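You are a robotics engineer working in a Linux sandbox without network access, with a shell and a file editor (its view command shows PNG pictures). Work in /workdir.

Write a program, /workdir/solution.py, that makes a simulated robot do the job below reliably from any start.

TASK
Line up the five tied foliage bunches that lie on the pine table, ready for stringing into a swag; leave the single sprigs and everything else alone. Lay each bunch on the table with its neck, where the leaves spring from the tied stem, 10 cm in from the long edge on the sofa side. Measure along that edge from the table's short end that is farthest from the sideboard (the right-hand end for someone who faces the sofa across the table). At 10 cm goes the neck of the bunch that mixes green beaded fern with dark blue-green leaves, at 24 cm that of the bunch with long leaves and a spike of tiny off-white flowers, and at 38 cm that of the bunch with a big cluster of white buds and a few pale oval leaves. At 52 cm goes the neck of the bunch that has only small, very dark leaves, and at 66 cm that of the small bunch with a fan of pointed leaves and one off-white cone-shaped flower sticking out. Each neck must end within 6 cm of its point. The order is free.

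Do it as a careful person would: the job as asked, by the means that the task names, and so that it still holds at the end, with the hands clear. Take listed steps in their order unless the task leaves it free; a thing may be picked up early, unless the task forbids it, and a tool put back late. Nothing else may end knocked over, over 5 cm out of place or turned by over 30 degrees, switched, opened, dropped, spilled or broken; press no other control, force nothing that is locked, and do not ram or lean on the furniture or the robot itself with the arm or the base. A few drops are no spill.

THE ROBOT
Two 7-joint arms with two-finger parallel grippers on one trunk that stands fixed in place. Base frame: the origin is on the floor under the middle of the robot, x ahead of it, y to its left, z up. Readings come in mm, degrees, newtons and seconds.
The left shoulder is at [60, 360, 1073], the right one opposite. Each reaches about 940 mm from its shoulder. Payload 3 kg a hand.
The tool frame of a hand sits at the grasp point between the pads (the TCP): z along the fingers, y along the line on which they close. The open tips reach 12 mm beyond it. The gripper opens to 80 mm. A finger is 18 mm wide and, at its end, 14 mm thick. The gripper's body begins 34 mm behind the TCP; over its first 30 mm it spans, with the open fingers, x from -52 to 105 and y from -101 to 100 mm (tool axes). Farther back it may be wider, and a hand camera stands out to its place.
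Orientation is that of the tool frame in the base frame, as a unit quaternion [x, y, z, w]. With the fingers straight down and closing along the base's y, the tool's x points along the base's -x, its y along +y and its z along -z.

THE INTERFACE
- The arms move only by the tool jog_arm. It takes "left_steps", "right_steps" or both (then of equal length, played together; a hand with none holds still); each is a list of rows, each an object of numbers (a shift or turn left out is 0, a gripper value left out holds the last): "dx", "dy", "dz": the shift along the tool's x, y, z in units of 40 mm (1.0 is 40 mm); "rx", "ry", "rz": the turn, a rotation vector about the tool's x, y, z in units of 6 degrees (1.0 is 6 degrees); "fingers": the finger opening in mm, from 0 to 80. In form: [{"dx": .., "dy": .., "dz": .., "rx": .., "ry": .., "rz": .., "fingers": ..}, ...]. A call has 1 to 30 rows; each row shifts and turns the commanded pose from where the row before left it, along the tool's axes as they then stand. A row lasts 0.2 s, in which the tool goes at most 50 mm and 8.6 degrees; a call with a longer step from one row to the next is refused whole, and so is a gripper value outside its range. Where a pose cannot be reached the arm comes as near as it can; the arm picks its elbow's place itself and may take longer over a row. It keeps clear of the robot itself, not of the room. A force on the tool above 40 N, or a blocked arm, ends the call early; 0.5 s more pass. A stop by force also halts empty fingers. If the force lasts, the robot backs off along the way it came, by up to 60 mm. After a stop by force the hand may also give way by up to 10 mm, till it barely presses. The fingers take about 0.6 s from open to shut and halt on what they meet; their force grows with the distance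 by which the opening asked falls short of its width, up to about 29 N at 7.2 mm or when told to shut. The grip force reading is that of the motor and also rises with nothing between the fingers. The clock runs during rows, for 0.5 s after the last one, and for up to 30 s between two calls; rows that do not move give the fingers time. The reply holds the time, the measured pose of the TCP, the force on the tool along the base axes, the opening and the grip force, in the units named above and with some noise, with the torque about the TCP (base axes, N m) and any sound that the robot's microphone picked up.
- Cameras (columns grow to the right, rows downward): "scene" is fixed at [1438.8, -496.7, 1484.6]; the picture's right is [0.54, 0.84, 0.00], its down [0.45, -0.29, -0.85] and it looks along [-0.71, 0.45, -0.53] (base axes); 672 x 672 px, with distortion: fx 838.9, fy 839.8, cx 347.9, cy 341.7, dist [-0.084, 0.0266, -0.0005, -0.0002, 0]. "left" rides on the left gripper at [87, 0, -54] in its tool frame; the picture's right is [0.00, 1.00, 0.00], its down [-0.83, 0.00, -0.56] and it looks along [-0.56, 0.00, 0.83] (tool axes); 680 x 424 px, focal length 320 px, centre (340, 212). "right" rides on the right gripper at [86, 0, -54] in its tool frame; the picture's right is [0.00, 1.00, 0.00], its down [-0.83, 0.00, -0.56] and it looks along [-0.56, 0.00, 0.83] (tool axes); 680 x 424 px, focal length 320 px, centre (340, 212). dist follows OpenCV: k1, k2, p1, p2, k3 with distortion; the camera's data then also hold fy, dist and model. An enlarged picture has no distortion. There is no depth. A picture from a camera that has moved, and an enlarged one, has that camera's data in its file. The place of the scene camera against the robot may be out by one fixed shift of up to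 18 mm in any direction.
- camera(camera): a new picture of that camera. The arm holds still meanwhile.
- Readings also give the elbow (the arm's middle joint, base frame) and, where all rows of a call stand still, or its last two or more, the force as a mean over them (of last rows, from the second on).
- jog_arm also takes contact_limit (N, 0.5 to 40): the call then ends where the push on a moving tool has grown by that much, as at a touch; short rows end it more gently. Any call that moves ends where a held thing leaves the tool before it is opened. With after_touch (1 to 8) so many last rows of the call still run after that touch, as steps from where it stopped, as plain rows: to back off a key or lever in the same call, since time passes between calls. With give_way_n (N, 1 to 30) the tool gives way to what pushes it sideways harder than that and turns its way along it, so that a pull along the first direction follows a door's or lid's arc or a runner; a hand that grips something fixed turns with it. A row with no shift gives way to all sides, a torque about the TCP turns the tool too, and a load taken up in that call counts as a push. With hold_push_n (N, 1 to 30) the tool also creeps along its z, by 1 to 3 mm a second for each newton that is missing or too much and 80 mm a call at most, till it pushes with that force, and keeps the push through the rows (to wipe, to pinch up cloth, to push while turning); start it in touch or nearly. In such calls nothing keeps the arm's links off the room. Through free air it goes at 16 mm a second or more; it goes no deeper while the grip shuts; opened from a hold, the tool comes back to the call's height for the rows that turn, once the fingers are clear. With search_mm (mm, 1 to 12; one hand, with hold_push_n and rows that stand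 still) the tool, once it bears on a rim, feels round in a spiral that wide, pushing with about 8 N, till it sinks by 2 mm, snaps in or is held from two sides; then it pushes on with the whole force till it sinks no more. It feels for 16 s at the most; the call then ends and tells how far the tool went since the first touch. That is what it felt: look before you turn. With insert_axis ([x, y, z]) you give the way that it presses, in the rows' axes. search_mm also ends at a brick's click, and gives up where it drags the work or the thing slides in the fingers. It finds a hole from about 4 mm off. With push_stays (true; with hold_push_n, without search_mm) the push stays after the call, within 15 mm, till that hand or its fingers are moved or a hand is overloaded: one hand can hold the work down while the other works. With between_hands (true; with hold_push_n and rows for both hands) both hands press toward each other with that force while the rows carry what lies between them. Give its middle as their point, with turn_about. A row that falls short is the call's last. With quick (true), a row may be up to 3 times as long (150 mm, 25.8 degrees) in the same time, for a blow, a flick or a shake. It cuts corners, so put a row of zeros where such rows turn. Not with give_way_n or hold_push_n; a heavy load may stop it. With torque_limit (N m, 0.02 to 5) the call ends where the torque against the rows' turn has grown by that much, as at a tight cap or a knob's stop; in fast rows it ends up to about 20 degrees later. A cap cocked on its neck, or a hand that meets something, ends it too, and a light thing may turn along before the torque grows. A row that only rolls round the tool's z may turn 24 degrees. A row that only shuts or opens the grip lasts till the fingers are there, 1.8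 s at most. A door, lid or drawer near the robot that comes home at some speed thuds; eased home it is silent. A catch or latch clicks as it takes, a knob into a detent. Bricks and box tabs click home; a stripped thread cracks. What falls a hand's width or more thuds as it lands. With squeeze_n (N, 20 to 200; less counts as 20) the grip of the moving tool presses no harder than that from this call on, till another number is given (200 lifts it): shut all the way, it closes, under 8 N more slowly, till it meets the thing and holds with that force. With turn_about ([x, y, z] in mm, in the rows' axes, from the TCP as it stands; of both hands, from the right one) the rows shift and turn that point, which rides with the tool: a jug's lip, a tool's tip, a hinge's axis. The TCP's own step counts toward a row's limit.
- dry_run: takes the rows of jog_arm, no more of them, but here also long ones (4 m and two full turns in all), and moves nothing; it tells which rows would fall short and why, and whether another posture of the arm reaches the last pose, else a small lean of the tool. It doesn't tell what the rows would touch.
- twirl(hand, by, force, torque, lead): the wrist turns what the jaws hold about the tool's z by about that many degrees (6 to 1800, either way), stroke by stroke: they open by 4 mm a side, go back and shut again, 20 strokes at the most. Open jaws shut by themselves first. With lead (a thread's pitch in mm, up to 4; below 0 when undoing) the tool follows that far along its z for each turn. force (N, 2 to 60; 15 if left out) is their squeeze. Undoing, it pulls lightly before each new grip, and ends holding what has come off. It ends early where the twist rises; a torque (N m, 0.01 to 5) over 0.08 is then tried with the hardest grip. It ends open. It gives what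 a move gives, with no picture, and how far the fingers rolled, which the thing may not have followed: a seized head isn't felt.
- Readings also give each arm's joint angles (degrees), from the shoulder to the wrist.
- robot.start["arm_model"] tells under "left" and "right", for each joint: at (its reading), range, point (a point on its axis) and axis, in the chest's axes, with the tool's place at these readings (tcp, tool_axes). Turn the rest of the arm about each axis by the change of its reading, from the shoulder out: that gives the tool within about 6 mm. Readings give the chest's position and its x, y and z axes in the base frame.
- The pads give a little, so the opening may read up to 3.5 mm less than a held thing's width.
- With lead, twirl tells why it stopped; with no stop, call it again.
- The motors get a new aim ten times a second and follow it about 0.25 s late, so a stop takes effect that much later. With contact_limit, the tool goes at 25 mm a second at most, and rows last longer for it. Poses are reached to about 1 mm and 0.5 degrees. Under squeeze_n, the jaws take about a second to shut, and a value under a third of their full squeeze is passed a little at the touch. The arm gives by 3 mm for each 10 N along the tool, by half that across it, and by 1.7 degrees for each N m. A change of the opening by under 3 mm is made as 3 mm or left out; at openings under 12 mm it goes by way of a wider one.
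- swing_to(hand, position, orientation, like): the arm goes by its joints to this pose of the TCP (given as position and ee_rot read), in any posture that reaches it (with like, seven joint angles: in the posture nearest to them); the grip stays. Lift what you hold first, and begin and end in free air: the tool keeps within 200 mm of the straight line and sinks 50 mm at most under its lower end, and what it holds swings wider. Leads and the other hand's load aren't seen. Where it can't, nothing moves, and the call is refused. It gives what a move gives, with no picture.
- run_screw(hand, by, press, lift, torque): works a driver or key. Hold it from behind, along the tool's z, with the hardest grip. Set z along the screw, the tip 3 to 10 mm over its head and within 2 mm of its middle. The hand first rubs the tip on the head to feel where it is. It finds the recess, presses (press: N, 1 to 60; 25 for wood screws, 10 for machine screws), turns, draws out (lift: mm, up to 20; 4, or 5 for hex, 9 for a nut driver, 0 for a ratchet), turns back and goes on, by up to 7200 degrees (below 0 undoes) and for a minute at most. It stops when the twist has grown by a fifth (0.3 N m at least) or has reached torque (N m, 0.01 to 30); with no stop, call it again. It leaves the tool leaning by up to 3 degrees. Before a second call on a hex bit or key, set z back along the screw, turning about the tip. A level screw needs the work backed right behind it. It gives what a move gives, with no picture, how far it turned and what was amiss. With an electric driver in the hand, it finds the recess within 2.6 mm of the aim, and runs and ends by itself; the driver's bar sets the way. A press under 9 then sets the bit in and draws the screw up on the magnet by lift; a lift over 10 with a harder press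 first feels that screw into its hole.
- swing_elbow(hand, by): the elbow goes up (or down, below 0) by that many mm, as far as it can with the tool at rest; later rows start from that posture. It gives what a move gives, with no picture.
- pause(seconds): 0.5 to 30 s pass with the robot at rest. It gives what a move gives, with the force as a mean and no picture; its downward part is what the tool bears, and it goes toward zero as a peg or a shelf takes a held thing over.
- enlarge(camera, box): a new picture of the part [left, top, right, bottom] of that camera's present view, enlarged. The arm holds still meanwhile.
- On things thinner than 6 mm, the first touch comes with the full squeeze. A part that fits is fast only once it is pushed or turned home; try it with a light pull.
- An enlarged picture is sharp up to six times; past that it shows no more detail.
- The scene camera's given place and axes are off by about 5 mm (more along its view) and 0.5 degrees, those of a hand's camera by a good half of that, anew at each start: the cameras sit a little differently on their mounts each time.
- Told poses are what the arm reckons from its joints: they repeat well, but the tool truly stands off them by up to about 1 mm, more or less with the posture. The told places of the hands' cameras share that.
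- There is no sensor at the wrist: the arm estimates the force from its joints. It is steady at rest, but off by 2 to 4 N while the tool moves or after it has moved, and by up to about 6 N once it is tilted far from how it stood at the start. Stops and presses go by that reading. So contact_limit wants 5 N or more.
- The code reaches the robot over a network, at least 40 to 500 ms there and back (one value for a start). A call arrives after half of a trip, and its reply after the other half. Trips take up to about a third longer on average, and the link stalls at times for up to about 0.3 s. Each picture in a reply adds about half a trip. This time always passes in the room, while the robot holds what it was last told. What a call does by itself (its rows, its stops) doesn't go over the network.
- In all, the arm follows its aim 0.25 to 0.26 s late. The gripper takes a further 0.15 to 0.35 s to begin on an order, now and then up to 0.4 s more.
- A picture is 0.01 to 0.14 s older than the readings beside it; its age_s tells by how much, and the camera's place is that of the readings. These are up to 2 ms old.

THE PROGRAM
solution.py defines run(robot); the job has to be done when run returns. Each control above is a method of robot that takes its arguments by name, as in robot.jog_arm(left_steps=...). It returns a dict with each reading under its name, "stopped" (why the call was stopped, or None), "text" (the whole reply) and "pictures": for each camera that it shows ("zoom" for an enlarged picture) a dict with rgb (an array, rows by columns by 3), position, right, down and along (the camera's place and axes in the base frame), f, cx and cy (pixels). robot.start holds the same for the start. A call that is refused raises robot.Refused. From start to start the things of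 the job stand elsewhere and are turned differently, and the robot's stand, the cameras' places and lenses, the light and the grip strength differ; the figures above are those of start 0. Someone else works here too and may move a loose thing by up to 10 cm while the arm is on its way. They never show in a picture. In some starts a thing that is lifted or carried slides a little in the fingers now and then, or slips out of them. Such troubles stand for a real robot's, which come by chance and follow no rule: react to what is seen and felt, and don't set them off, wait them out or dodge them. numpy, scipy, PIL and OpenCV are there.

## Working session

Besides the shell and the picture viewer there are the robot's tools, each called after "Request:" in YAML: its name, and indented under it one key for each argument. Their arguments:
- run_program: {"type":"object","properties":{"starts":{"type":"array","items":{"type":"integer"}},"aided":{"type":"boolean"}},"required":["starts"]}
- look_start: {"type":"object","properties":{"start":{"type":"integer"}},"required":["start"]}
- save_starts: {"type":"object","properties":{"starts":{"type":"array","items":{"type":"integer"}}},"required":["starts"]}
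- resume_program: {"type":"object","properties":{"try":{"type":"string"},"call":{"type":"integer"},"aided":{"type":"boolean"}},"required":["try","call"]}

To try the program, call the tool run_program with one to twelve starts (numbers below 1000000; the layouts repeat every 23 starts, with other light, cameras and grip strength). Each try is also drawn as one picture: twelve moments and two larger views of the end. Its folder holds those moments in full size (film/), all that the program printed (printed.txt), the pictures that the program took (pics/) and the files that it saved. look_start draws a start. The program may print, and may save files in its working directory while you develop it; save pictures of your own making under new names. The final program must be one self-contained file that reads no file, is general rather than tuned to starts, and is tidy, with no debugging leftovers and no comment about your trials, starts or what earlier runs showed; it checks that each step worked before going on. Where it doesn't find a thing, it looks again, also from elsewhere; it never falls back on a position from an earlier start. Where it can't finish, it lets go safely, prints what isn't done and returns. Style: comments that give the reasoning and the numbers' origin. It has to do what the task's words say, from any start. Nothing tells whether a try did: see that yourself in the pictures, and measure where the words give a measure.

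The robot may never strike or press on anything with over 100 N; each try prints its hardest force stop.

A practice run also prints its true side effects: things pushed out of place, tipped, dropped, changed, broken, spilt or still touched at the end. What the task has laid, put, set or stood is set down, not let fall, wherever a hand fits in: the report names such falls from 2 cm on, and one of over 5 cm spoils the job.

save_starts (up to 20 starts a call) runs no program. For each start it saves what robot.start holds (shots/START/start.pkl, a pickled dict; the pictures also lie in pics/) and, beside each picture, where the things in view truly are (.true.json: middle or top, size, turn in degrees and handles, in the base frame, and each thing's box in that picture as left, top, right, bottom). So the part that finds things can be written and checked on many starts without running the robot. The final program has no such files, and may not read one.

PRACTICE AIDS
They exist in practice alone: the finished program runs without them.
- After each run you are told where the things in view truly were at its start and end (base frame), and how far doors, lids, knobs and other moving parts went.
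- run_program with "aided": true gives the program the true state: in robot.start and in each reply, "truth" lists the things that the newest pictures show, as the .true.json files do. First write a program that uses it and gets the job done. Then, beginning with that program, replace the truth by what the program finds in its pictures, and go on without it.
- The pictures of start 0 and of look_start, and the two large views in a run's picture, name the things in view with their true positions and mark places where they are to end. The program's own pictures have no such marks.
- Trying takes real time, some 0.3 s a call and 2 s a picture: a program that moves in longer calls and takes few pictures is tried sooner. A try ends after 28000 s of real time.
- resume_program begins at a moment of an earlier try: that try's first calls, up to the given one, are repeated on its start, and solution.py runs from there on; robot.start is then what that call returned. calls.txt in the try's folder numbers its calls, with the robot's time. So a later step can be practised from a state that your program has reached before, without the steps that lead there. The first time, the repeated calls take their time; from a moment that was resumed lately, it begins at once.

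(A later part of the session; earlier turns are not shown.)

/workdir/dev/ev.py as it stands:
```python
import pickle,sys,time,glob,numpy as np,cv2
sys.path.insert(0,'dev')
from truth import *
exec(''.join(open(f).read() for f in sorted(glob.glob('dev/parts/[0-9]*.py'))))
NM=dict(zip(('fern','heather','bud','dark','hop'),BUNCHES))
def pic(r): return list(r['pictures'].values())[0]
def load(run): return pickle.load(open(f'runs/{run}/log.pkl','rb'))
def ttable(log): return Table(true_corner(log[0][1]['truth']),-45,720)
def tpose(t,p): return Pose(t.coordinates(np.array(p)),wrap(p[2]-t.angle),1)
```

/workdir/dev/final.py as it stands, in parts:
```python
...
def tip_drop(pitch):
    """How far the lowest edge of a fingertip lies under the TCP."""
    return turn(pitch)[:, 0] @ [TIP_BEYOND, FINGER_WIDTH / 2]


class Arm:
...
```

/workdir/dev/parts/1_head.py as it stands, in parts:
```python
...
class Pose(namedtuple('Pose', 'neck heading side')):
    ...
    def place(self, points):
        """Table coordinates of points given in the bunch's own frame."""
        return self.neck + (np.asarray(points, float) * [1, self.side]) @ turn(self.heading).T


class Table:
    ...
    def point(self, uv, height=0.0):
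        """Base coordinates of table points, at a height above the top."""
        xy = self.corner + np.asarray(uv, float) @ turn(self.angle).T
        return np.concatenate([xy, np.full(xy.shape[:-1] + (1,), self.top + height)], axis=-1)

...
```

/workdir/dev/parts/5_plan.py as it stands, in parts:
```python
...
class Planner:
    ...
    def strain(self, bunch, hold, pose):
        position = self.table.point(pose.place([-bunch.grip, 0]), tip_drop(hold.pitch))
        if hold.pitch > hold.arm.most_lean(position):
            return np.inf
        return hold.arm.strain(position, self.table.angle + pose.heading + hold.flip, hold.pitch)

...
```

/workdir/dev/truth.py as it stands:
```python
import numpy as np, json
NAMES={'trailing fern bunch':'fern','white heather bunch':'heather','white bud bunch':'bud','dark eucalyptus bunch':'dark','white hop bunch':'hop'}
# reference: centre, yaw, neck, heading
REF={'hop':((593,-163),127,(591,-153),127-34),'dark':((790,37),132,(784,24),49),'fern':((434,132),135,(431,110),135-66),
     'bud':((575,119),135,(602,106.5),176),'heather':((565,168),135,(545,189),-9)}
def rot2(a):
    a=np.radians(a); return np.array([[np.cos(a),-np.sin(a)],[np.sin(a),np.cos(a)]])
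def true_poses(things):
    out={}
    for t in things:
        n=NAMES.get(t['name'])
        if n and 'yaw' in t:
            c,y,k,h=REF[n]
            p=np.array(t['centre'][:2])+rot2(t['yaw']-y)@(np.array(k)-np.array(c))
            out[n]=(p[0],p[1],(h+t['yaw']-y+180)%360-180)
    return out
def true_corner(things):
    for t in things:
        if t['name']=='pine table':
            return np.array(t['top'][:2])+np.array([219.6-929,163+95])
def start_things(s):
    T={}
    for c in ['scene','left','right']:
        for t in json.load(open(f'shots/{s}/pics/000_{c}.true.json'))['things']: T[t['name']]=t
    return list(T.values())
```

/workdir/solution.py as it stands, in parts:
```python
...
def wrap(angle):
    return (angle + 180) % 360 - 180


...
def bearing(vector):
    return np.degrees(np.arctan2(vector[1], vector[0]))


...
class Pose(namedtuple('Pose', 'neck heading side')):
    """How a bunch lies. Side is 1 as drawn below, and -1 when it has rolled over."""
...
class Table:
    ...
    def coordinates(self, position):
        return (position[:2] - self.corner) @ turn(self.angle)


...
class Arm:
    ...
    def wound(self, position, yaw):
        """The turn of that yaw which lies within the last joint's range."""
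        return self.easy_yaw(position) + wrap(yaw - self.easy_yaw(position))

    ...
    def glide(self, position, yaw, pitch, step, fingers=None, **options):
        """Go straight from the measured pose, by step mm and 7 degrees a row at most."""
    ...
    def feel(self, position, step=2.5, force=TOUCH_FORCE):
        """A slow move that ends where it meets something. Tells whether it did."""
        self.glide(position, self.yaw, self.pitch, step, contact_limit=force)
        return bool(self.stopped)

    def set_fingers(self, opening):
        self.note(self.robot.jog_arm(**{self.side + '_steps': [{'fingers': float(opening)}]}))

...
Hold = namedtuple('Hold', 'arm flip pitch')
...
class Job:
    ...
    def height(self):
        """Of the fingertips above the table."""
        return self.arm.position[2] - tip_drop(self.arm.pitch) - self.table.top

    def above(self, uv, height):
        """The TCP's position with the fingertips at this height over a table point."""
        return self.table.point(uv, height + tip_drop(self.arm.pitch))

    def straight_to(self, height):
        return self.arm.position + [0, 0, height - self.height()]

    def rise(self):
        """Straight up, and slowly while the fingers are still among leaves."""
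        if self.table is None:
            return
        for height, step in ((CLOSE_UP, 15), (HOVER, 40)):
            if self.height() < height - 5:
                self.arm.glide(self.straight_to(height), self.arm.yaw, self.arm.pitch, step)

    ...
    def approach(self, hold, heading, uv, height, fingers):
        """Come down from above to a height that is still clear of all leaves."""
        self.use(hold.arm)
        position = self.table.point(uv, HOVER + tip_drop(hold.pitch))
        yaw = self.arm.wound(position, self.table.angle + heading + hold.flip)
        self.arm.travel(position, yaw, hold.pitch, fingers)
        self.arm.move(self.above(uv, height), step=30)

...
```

View /workdir/runs/020_start34/film.png

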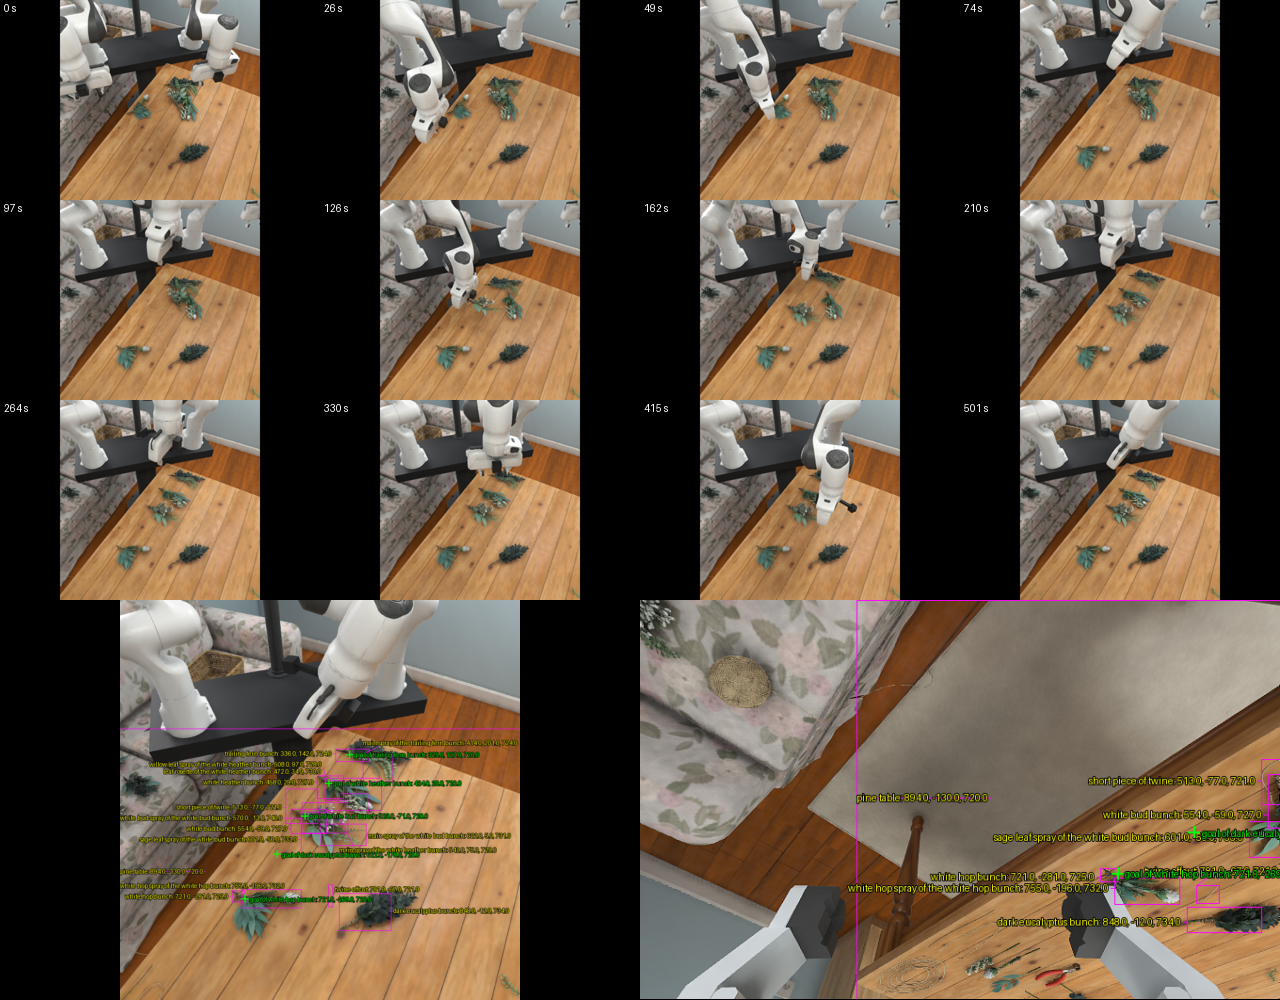

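```bash
cd /workdir && cat > dev/t7.py <<'EOF'
exec(open('dev/ev.py').read())
import json
for s in range(23):
    th=start_things(s); t=Table(true_corner(th),-45,720); p=true_poses(th)['dark']; ps=tpose(t,p); b=NM['dark']
    pts=[t.point(ps.place(q))[:2] for q in ((-27,0),(50,0),(100,0))]
    print(s,'neck',np.round(p[:2]),'hd',round(p[2]),'uv',ps.neck.round(),'L',[int(np.linalg.norm(q-[60,360])) for q in pts],'R',[int(np.linalg.norm(q-[60,-360])) for q in pts])
for x in start_things(11):
    if 'dark' in str(x.get('name','')) : print({k:v for k,v in x.items() if k!='box'})
EOF
python3 dev/t7.py; grep -A22 "dark leaf bunch" dev/parts/2_bunches.py | head -30
python3 - <<'EOF'
import pickle,cv2,numpy as np
ims=[]
for run in ('020_start35','020_start33','019_start3','020_start30'):
    log,meta=pickle.load(open(f'/workdir/runs/{run}/log2.pkl','rb'))
    m=[m for m in meta if m[0]=='fit' and m[2]=='dark'][0]
    ims.append(list(log[m[1]][1]['pictures'].values())[0]['rgb'])
im=np.vstack([np.hstack(ims[:2]),np.hstack(ims[2:])]).astype(float)
cv2.imwrite('/workdir/dev/o.png',(255*(im/255)**0.6).astype(np.uint8)[...,::-1])
EOF
```

```text
0 neck [842. 147.] hd -18 uv [451. 429.] L [783, 860, 909] R [915, 964, 997]
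1 neck [780.  45.] hd -23 uv [430. 312.] L [758, 835, 885] R [809, 857, 890]
2 neck [784.  24.] hd 49 uv [497. 350.] L [791, 813, 831] R [794, 866, 913]
3 neck [861.  50.] hd -7 uv [434. 373.] L [832, 907, 956] R [877, 941, 983]
4 neck [794. -20.] hd 52 uv [486. 276.] L [821, 837, 850] R [784, 853, 898]
5 neck [794. -20.] hd 52 uv [486. 276.] L [821, 837, 850] R [784, 853, 898]
6 neck [742.   2.] hd 15 uv [434. 255.] L [750, 807, 846] R [745, 820, 869]
7 neck [786.  56.] hd -12 uv [427. 374.] L [760, 836, 885] R [816, 874, 913]
8 neck [870.  33.] hd 88 uv [551. 368.] L [882, 857, 844] R [887, 924, 950]
9 neck [765. -15.] hd 48 uv [462. 260.] L [792, 811, 828] R [759, 831, 878]
10 neck [795.  48.] hd 4 uv [438. 325.] L [774, 842, 888] R [815, 885, 931]
11 neck [853. -19.] hd 100 uv [577. 369.] L [895, 851, 825] R [857, 876, 891]
12 neck [829. -55.] hd 52 uv [485. 276.] L [869, 883, 895] R [803, 870, 914]
13 neck [833.  -5.] hd 101 uv [552. 364.] L [870, 825, 799] R [844, 863, 879]
14 neck [738.  -9.] hd -6 uv [438. 295.] L [746, 818, 864] R [741, 805, 848]
15 neck [754.  35.] hd -11 uv [419. 336.] L [740, 814, 863] R [777, 836, 876]
16 neck [758.  15.] hd 52 uv [485. 276.] L [773, 790, 804] R [767, 837, 884]
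17 neck [758. -17.] hd 37 uv [459. 253.] L [783, 815, 840] R [751, 827, 876]
18 neck [817.  69.] hd -9 uv [439. 356.] L [784, 859, 908] R [849, 909, 950]
19 neck [857.  -8.] hd 98 uv [522. 379.] L [892, 851, 827] R [864, 886, 903]
20 neck [810.  51.] hd 37 uv [448. 338.] L [798, 838, 866] R [828, 904, 954]
21 neck [744.  26.] hd 11 uv [418. 274.] L [739, 801, 843] R [760, 833, 881]
22 neck [848.  92.] hd 45 uv [494. 395.] L [820, 855, 881] R [882, 957, 1005]
{'name': 'dark eucalyptus bunch', 'centre': [847.0, -6.0, 734.0], 'size': [71.0, 125.0, 28.0], 'yaw': -177.0, 'tilt': 0, 'foot_top_z': [720.0, 748.0]}
    Bunch('dark leaf bunch', goal=520, height=19, grip=27, pinch=6,
          stem=Stem(51.5, 10, 3), loop=Loop(-10, -11.5, 3, 4.5), drawing="""
          ............f
          ...........ff
          ...........f
          ..........dddd...dd
          .......ddddddddddddddd
          ..dddddddddddddddddddd.ddd
          .dddddddddddddddddddddddd
          .ddddddddddddddddddddddddd
          .ddddddddddddddddddddddd.d
          =fdddddddddddddddddddddddddd
          .fddddddddddddddddddddddddddd.d
          ..dddddddddddddddddddddddddddd
          ..ddddddddddddddddddddddddddddd
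          ..dddddddddddddddddddddddddd
          ...ddddddddddddddddddddddd
          ......ddddddddddddddddd
          ...........d..dddd
          """),
    Bunch('cone flower bunch', goal=660, height=11, grip=26, pinch=4.5,
          stem=Stem(31.5, 10, 3), loop=Loop(-12, -11.5, 3, 4.5), drawing="""
          .....................wwwww
```

View /workdir/dev/o.png

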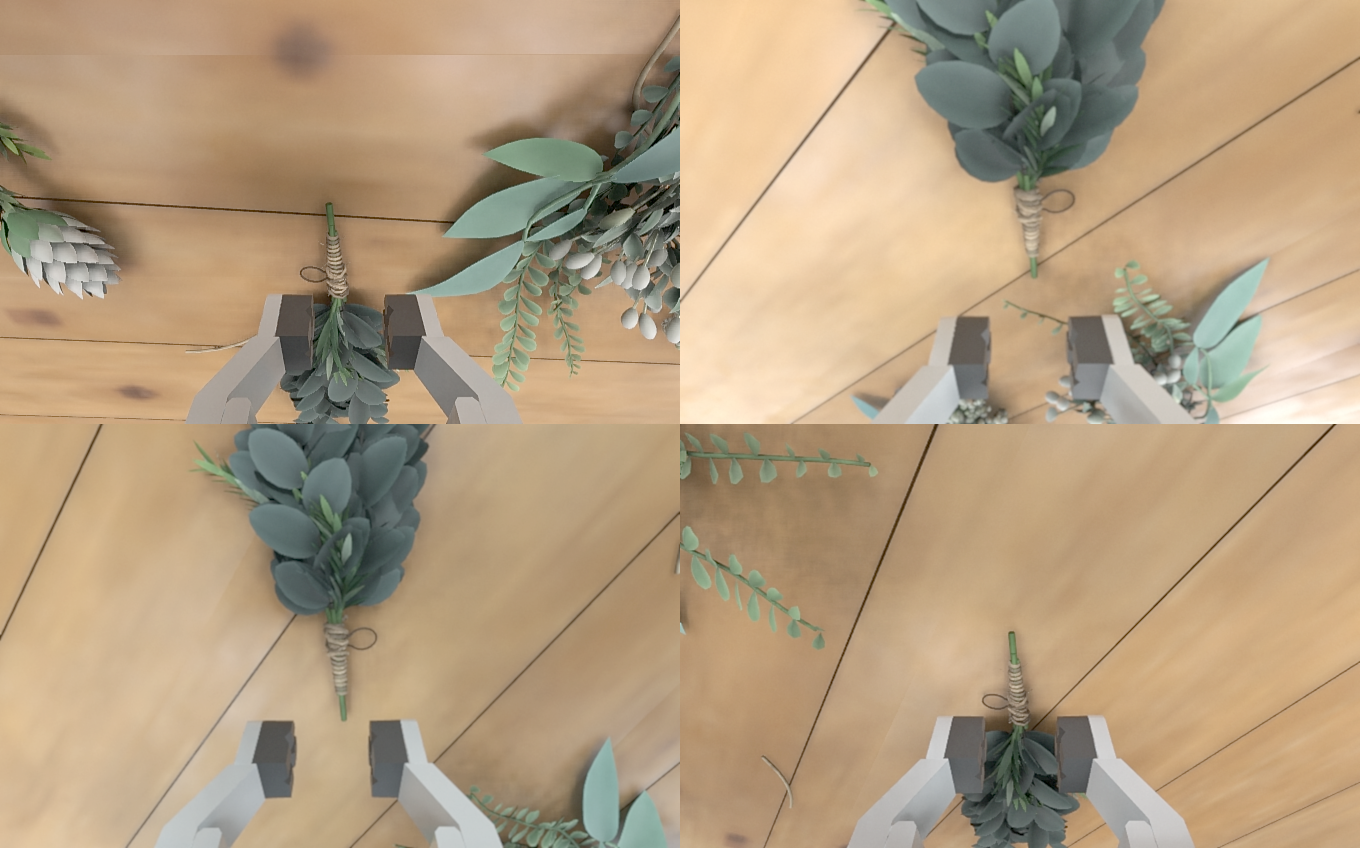

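```bash
cd /workdir && cat dev/truth.py | head -30 && cat > dev/dbg2.py <<'EOF'

def run(robot):
    job=Job(robot); job.table=Table(np.array([187.,121]),-44.7,720.5); arm=job.arm; t=job.table
    last={}
    class P:
        def __getattr__(s,k):
            def f(**a):
                last['r']=getattr(robot,k)(**a); return last['r']
            return f
    arm.robot=P()
    def truth():
        r=robot.camera(camera='left'); T=true_poses(r['truth'])
        if 'dark' not in T: T=true_poses(robot.camera(camera='scene')['truth'])
        p=T['dark']; return Pose(t.coordinates(np.array(p)),wrap(p[2]-t.angle),1)
    def st(): return 'h%.1f Fz%.1f w%.1f'%(job.height(),last['r']['left_force'][2],arm.opening)
    for name,pt,press,op in (('p3',(85,0),3,0),('hold6',(85,0),0,0),('far',(100,-14),1.5,0),('pinch',(85,0),1,30),('pinch',(100,0),1,45)):
        pose=truth(); start=pose.place(pt); pos=t.point(start,40); yaw=bearing(arm.shoulder-pos)+15
        hold=Hold(arm,yaw-t.angle-pose.heading,30)
        try:
            job.approach(hold,pose.heading,start,52,op)
            arm.feel(job.above(start,2),step=3); o=[st()]
            if op:
                arm.glide(job.straight_to(job.height()-press),arm.yaw,arm.pitch,3); arm.set_fingers(0); o.append(st())
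            else: arm.glide(job.straight_to(job.height()-press),arm.yaw,arm.pitch,3); o.append(st())
            d=(arm.shoulder-pos)*[1,1,0]; d/=np.linalg.norm(d)
            for sign in (1,1,1,-1,-1,-1):
                arm.glide(arm.position+sign*10*d,arm.yaw,arm.pitch,5,**({'hold_push_n':6} if name=='hold6' else {}))
                q=truth(); o.append('%s (%.0f %.0f)'%(st(),(t.point(q.place(pt))-t.point(start))@d,wrap(q.heading-pose.heading)))
            if op: arm.set_fingers(op)
            print(name,pt,' | '.join(o))
        except Trouble as e: print(name,e)
        job.rise()
EOF
cat dev/parts/[0-9]*.py dev/truth.py dev/dbg2.py > solution.py
```

```text
import numpy as np, json
NAMES={'trailing fern bunch':'fern','white heather bunch':'heather','white bud bunch':'bud','dark eucalyptus bunch':'dark','white hop bunch':'hop'}
# reference: centre, yaw, neck, heading
REF={'hop':((593,-163),127,(591,-153),127-34),'dark':((790,37),132,(784,24),49),'fern':((434,132),135,(431,110),135-66),
     'bud':((575,119),135,(602,106.5),176),'heather':((565,168),135,(545,189),-9)}
def rot2(a):
    a=np.radians(a); return np.array([[np.cos(a),-np.sin(a)],[np.sin(a),np.cos(a)]])
def true_poses(things):
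    out={}
    for t in things:
        n=NAMES.get(t['name'])
        if n and 'yaw' in t:
            c,y,k,h=REF[n]
            p=np.array(t['centre'][:2])+rot2(t['yaw']-y)@(np.array(k)-np.array(c))
            out[n]=(p[0],p[1],(h+t['yaw']-y+180)%360-180)
    return out
def true_corner(things):
    for t in things:
        if t['name']=='pine table':
            return np.array(t['top'][:2])+np.array([219.6-929,163+95])
def start_things(s):
    T={}
    for c in ['scene','left','right']:
        for t in json.load(open(f'shots/{s}/pics/000_{c}.true.json'))['things']: T[t['name']]=t
    return list(T.values())
```

Request:
resume_program:
  try: "020_start34"
  call: 148
  aided: true

```text
start 34: the program ran to its end; ended at 322 s after 102 calls; force stops 0; side effects: none; picture: runs/021_start34/film.png
truly, at the start (base frame, mm): white hop bunch middle [533.0, -194.0, 725.0], turned 135.0 degrees; pine table top [894.0, -130.0, 720.0], turned 135.0 degrees; dark eucalyptus bunch middle [847.0, -6.0, 734.0], turned -177.0 degrees; white bud bunch middle [539.0, 84.0, 729.0], turned 135.0 degrees; trailing fern bunch middle [398.0, 97.0, 724.0], turned 135.0 degrees; white heather bunch middle [530.0, 133.0, 727.0], turned 135.0 degrees; willow leaf spray of the white heather bunch middle [614.0, 131.0, 728.0], turned to -0.2 degrees (shut 0.0, open 30.0); main spray of the white heather bunch middle [617.0, 91.0, 729.0], turned to -0.3 degrees (shut 0.0, open 30.0); leaf rosette of the white heather bunch middle [543.0, 124.0, 730.0], turned to -0.8 degrees (shut 0.0, open 30.0); sage leaf spray of the white bud bunch middle [504.0, 116.0, 736.0], turned to 0.4 degrees (shut 0.0, open 30.0); white bud spray of the white bud bunch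 middle [493.0, 67.0, 738.0], turned to -4.8 degrees (shut 0.0, open 30.0); main spray of the trailing fern bunch middle [458.0, 175.0, 724.0], turned to 1.3 degrees (shut 0.0, open 30.0); bead fern spray of the trailing fern bunch middle [439.0, 165.0, 728.0], turned to -0.4 degrees (shut 0.0, open 30.0); main spray of the white bud bunch middle [447.0, 100.0, 731.0], turned to 3.7 degrees (shut 0.0, open 30.0); dark eucalyptus spray of the trailing fern bunch middle [403.0, 173.0, 732.0], turned to 1.3 degrees (shut 0.0, open 30.0); main spray of the dark eucalyptus bunch middle [842.0, 72.0, 729.0], turned to 0.0 degrees (shut 0.0, open 30.0)
truly, at the end (base frame, mm): white hop bunch middle [721.0, -281.0, 725.0], turned 81.0 degrees; pine table top [894.0, -130.0, 720.0], turned 135.0 degrees; dark eucalyptus bunch middle [801.0, 7.0, 734.0], turned 172.0 degrees; white bud bunch middle [554.0, -59.0, 727.0], turned 9.0 degrees; trailing fern bunch middle [336.0, 142.0, 724.0], turned 120.0 degrees; white heather bunch middle [458.0, 29.0, 727.0], turned -170.0 degrees; dark eucalyptus spray of the dark eucalyptus bunch middle [810.0, 52.0, 736.0], turned to -2.0 degrees (shut 0.0, open 30.0); main spray of the dark eucalyptus bunch middle [811.0, 84.0, 729.0], turned to -0.0 degrees (shut 0.0, open 30.0); twine offcut middle [781.0, -67.0, 721.0]; main spray of the white bud bunch middle [622.0, 5.0, 731.0], turned to 1.4 degrees (shut 0.0, open 30.0); sage leaf spray of the white bud bunch middle [601.0, -50.0, 733.0], turned to -0.6 degrees (shut 0.0, open 30.0); white bud spray of the white bud bunch middle [570.0, -13.0, 740.0], turned to -4.8 degrees (shut 0.0, open 30.0); main spray of the white heather bunch middle [542.0, 75.0, 729.0], turned to -0.3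 degrees (shut 0.0, open 30.0); white hop spray of the white hop bunch middle [755.0, -196.0, 732.0], turned to -1.4 degrees (shut 0.0, open 30.0); willow leaf spray of the white heather bunch middle [508.0, 97.0, 728.0], turned to -0.2 degrees (shut 0.0, open 30.0); leaf rosette of the white heather bunch middle [472.0, 34.0, 730.0], turned to -1.3 degrees (shut 0.0, open 30.0)
truly, parts that move: willow leaf spray of the white heather bunch turns from 0 (shut) to 30 (open) degrees: -0.2 at the start, -5.7 to 0.5 on the way, -0.2 at the end; main spray of the white heather bunch turns from 0 (shut) to 30 (open) degrees: -0.3 at the start, -1.9 to 1.7 on the way, -0.3 at the end; leaf rosette of the white heather bunch turns from 0 (shut) to 30 (open) degrees: -0.8 at the start, -2.3 to -0.8 on the way, -1.3 at the end; sage leaf spray of the white bud bunch turns from 0 (shut) to 30 (open) degrees: 0.4 at the start, -1.1 to 1.1 on the way, -0.6 at the end; white bud spray of the white bud bunch turns from 0 (shut) to 30 (open) degrees: -4.8 at the start, -4.8 to -3.9 on the way, -4.8 at the end; main spray of the trailing fern bunch turns from 0 (shut) to 30 (open) degrees: 1.3 at the start, -3.3 to 4.9 on the way, 1.3 at the end; bead fern spray of the trailing fern bunch turns from 0 (shut) to 30 (open) degrees: -0.4 at the start, -2.5 to 1.6 on the way, -0.4 at the end; main spray of the white bud bunch turns from 0 (shut) to 30 (open) degrees: 3.7 at the start, -1 to 3.7 on the way, 1.4 at the end
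p3 (85, 0) h22.5 Fz1.1 w0.0 | h22.0 Fz4.5 w0.0 | h21.5 Fz3.6 w0.0 (13 1) | h21.5 Fz3.2 w0.0 (25 3) | h21.4 Fz4.0 w0.0 (35 4) | h21.4 Fz5.3 w0.0 (33 4) | h21.2 Fz4.6 w0.0 (23 4) | h21.3 Fz4.9 w0.0 (14 4)
hold6 (85, 0) h33.8 Fz1.9 w0.0 | h33.8 Fz2.3 w0.0 | h31.6 Fz5.5 w0.0 (2 0) | h30.8 Fz9.0 w0.0 (6 -2) | h30.6 Fz12.2 w0.0 (13 -2) | h26.7 Fz4.3 w0.0 (12 -3) | h21.9 Fz1.6 w0.0 (11 -3) | h21.5 Fz4.5 w0.0 (9 1)
far (100, -14) h20.5 Fz2.7 w0.0 | h19.9 Fz4.4 w0.0 | h20.2 Fz2.4 w0.0 (4 0) | h17.9 Fz0.9 w0.0 (7 5) | h18.2 Fz0.1 w0.0 (10 8) | h18.1 Fz0.9 w0.0 (6 6) | h17.8 Fz1.0 w0.0 (0 0) | h18.4 Fz1.7 w0.0 (-10 -9)
pinch (85, 0) h29.9 Fz1.0 w30.0 | h29.1 Fz2.8 w0.0 | h29.1 Fz3.0 w0.0 (9 -1) | h29.1 Fz2.1 w0.0 (19 0) | h28.4 Fz1.8 w0.0 (30 2) | h28.3 Fz-0.5 w0.0 (30 6) | h28.6 Fz-1.6 w0.0 (27 7) | h28.5 Fz1.9 w0.0 (27 7)
pinch (100, 0) h33.5 Fz2.1 w45.0 | h31.5 Fz1.0 w0.0 | h31.6 Fz0.1 w0.0 (-5 -8) | h32.1 Fz1.1 w0.0 (-5 -8) | h32.2 Fz0.5 w0.0 (-5 -8) | h31.6 Fz0.0 w0.0 (-5 -8) | h32.4 Fz0.2 w0.0 (-5 -8) | h32.0 Fz-0.9 w0.0 (-5 -8)
```

```bash
cd /workdir && tail -2 runs/021_start34/calls.txt && cat > dev/dbg3.py <<'EOF'

def run(robot):
    job=Job(robot); job.table=Table(np.array([187.,121]),-44.7,720.5); arm=job.arm; t=job.table
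    arm.yaw=arm.wound(arm.position,arm.yaw)
    def truth():
        r=robot.camera(camera='left'); T=true_poses(r['truth'])
        if 'dark' not in T: T=true_poses(robot.camera(camera='scene')['truth'])
        p=T['dark']; return Pose(t.coordinates(np.array(p)),wrap(p[2]-t.angle),1)
    pose=truth(); job.approach(Hold(arm,90,30),pose.heading,pose.place((85,0)),45,0)
    for y in range(32,-41,-8):
        o=[]
        for x in range(10,141,13):
            if x%39==10: pose=truth()
            p=pose.place((x,y))
            try:
                # the lowest edge of the tips lies about 2 mm before the TCP
                arm.glide(job.above(p,42),arm.yaw,30,30)
                arm.feel(job.above(p,2),step=5,force=5); o.append('%3.0f'%job.height())
                arm.glide(job.straight_to(42),arm.yaw,30,20)
            except Trouble as e: o.append('  ?')
        print('%4d'%y,*o)
    job.rise()
EOF
cat dev/parts/[0-9]*.py dev/truth.py dev/dbg3.py > solution.py
```

```text
249 320.9 s jog_arm
250 322.0 s jog_arm
```

Request:
resume_program:
  try: "021_start34"
  call: 250
  aided: true

```text
start 34: the program ran to its end; ended at 659 s after 374 calls; force stops 0; side effects: none; picture: runs/022_start34/film.png
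truly, at the start (base frame, mm): white hop bunch middle [533.0, -194.0, 725.0], turned 135.0 degrees; pine table top [894.0, -130.0, 720.0], turned 135.0 degrees; dark eucalyptus bunch middle [847.0, -6.0, 734.0], turned -177.0 degrees; white bud bunch middle [539.0, 84.0, 729.0], turned 135.0 degrees; trailing fern bunch middle [398.0, 97.0, 724.0], turned 135.0 degrees; white heather bunch middle [530.0, 133.0, 727.0], turned 135.0 degrees; willow leaf spray of the white heather bunch middle [614.0, 131.0, 728.0], turned to -0.2 degrees (shut 0.0, open 30.0); main spray of the white heather bunch middle [617.0, 91.0, 729.0], turned to -0.3 degrees (shut 0.0, open 30.0); leaf rosette of the white heather bunch middle [543.0, 124.0, 730.0], turned to -0.8 degrees (shut 0.0, open 30.0); sage leaf spray of the white bud bunch middle [504.0, 116.0, 736.0], turned to 0.4 degrees (shut 0.0, open 30.0); white bud spray of the white bud bunch middle [493.0, 67.0, 738.0], turned to -4.8 degrees (shut 0.0, open 30.0); main spray of the trailing fern bunch middle [458.0, 175.0, 724.0], turned to 1.3 degrees (shut 0.0, open 30.0); bead fern spray of the trailing fern bunch middle [439.0, 165.0, 728.0], turned to -0.4 degrees (shut 0.0, open 30.0); main spray of the white bud bunch middle [447.0, 100.0, 731.0], turned to 3.7 degrees (shut 0.0, open 30.0); dark eucalyptus spray of the trailing fern bunch middle [403.0, 173.0, 732.0], turned to 1.3 degrees (shut 0.0, open 30.0); main spray of the dark eucalyptus bunch middle [842.0, 72.0, 729.0], turned to 0.0 degrees (shut 0.0, open 30.0)
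truly, at the end (base frame, mm): white hop bunch middle [721.0, -281.0, 725.0], turned 81.0 degrees; pine table top [894.0, -130.0, 720.0], turned 135.0 degrees; dark eucalyptus bunch middle [862.0, -25.0, 734.0], turned 153.0 degrees; white bud bunch middle [554.0, -59.0, 727.0], turned 9.0 degrees; trailing fern bunch middle [336.0, 142.0, 724.0], turned 120.0 degrees; white heather bunch middle [458.0, 29.0, 727.0], turned -170.0 degrees; dark eucalyptus spray of the dark eucalyptus bunch middle [885.0, 15.0, 736.0], turned to -2.0 degrees (shut 0.0, open 30.0); main spray of the dark eucalyptus bunch middle [896.0, 45.0, 729.0], turned to -0.0 degrees (shut 0.0, open 30.0); twine offcut middle [781.0, -67.0, 721.0]; main spray of the white bud bunch middle [622.0, 5.0, 731.0], turned to 1.4 degrees (shut 0.0, open 30.0); white hop spray of the white hop bunch middle [755.0, -196.0, 732.0], turned to -1.4 degrees (shut 0.0, open 30.0); sage leaf spray of the white bud bunch middle [601.0, -50.0, 733.0], turned to -0.6 degrees (shut 0.0, open 30.0); short fern sprig middle [1096.0, 247.0, 722.0], turned 135.0 degrees; white bud spray of the white bud bunch middle [570.0, -13.0, 740.0], turned to -4.8 degrees (shut 0.0, open 30.0); willow leaf spray of the white hop bunch middle [774.0, -253.0, 730.0], turned to -0.3 degrees (shut 0.0, open 30.0); main spray of the white hop bunch middle [773.0, -260.0, 724.0], turned to -0.0 degrees (shut 0.0, open 30.0)
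truly, parts that move: willow leaf spray of the white heather bunch turns from 0 (shut) to 30 (open) degrees: -0.2 at the start, -0.2 to -0.2 on the way, -0.2 at the end; main spray of the white heather bunch turns from 0 (shut) to 30 (open) degrees: -0.3 at the start, -0.3 to -0.3 on the way, -0.3 at the end; leaf rosette of the white heather bunch turns from 0 (shut) to 30 (open) degrees: -0.8 at the start, -1.3 to -0.8 on the way, -1.3 at the end; sage leaf spray of the white bud bunch turns from 0 (shut) to 30 (open) degrees: 0.4 at the start, -0.6 to 0.4 on the way, -0.6 at the end; white bud spray of the white bud bunch turns from 0 (shut) to 30 (open) degrees: -4.8 at the start, -4.8 to -4.8 on the way, -4.8 at the end; main spray of the trailing fern bunch turns from 0 (shut) to 30 (open) degrees: 1.3 at the start, 1.3 to 1.3 on the way, 1.3 at the end; bead fern spray of the trailing fern bunch turns from 0 (shut) to 30 (open) degrees: -0.4 at the start, -0.4 to -0.4 on the way, -0.4 at the end; main spray of the white bud bunch turns from 0 (shut) to 30 (open) degrees: 3.7 at the start, 1.4 to 3.7 on the way, 1.4 at the end
  32   9  20  17  21  13  11  18  11   2   3   2
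  24  14  23  21  25  23  19  23  15   1   6   5
  16  19  26  26  27  26  25  28  19   6   8   5
   8  39  39  38  38  35  33  34  26  12  38  38
   0  39  39  39  39  38  42  38  39  39  39  39
  -8  41  40  40  41  40  40  41  38  40  39  40
 -16  40  41  40  41  41  41  41  41  41  40  41
 -24  41  40  42  41  41  42  40  42  41  41  42
 -32  42  41  42  42  42  41  41  42  42  42  41
 -40  41  42  42  42  41  42  42  41  41  42  42
```

```bash
cd /workdir && cat > dev/t8.py <<'EOF'
exec(open('dev/ev.py').read())
class R: pass
r=R(); r.start=pickle.load(open('shots/0/start.pkl','rb')); a=Arm(r,'left')
for h in (2,22):
  for p in (0,6,12,18,24,30,35,40,50):
    o=[]
    for lim in (1,1.15,1.3):
        d=max(d for d in range(700,950) if (Arm.__setattr__(a,'TWIST',(500,600)) or a.strain(np.array([60+d,360,720+h+tip_drop(p)]),180,p))<=lim); o.append(d)
    print(h,p,o,end=' | ')
  print()
EOF
python3 dev/t8.py; python3 - <<'EOF'
import re,glob,numpy as np
# largest stretch really reached with its elbow angle
import sys; sys.path.insert(0,'/workdir'); import os; os.chdir('/workdir')
exec(open('dev/ev.py').read())
class R: pass
r=R(); r.start=pickle.load(open('shots/0/start.pkl','rb')); A={'l':Arm(r,'left'),'r':Arm(r,'right')}
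Arm.TWIST=(500,600); D=[]
for f in glob.glob('runs/*/jog.txt'):
    for l in open(f):
        m=re.match(r'\d+ jog (.) (\[.*?\]) y(-?\d+) p(-?\d+) w\S+ J(\[.*?\])',l)
        if m: D.append((A[m[1]].strain(np.array(eval(m[2])),int(m[3]),int(m[4])),eval(m[5])[3]))
D=np.array(D); 
for lo in np.arange(.5,1.4,.1): 
    s=D[(D[:,0]>=lo)&(D[:,0]<lo+.1)]
    if len(s): print(round(lo,1),len(s),s[:,1].min(),s[:,1].max())
EOF
```

```text
2 0 [780, 787, 794] | 2 6 [799, 806, 813] | 2 12 [817, 824, 831] | 2 18 [832, 839, 846] | 2 24 [845, 852, 859] | 2 30 [855, 862, 869] | 2 35 [861, 868, 875] | 2 40 [865, 872, 879] | 2 50 [866, 873, 880] | 
22 0 [784, 790, 797] | 22 6 [803, 810, 817] | 22 12 [821, 828, 835] | 22 18 [837, 844, 850] | 22 24 [850, 857, 864] | 22 30 [861, 868, 875] | 22 35 [867, 874, 881] | 22 40 [872, 879, 886] | 22 50 [874, 881, 888] | 
0.5 56 60.0 64.0
0.6 63 56.0 62.0
0.7 44 55.0 59.0
0.8 16 53.0 56.0
0.9 17 50.0 53.0
1.0 13 47.0 50.0
1.1 2 46.0 46.0
```

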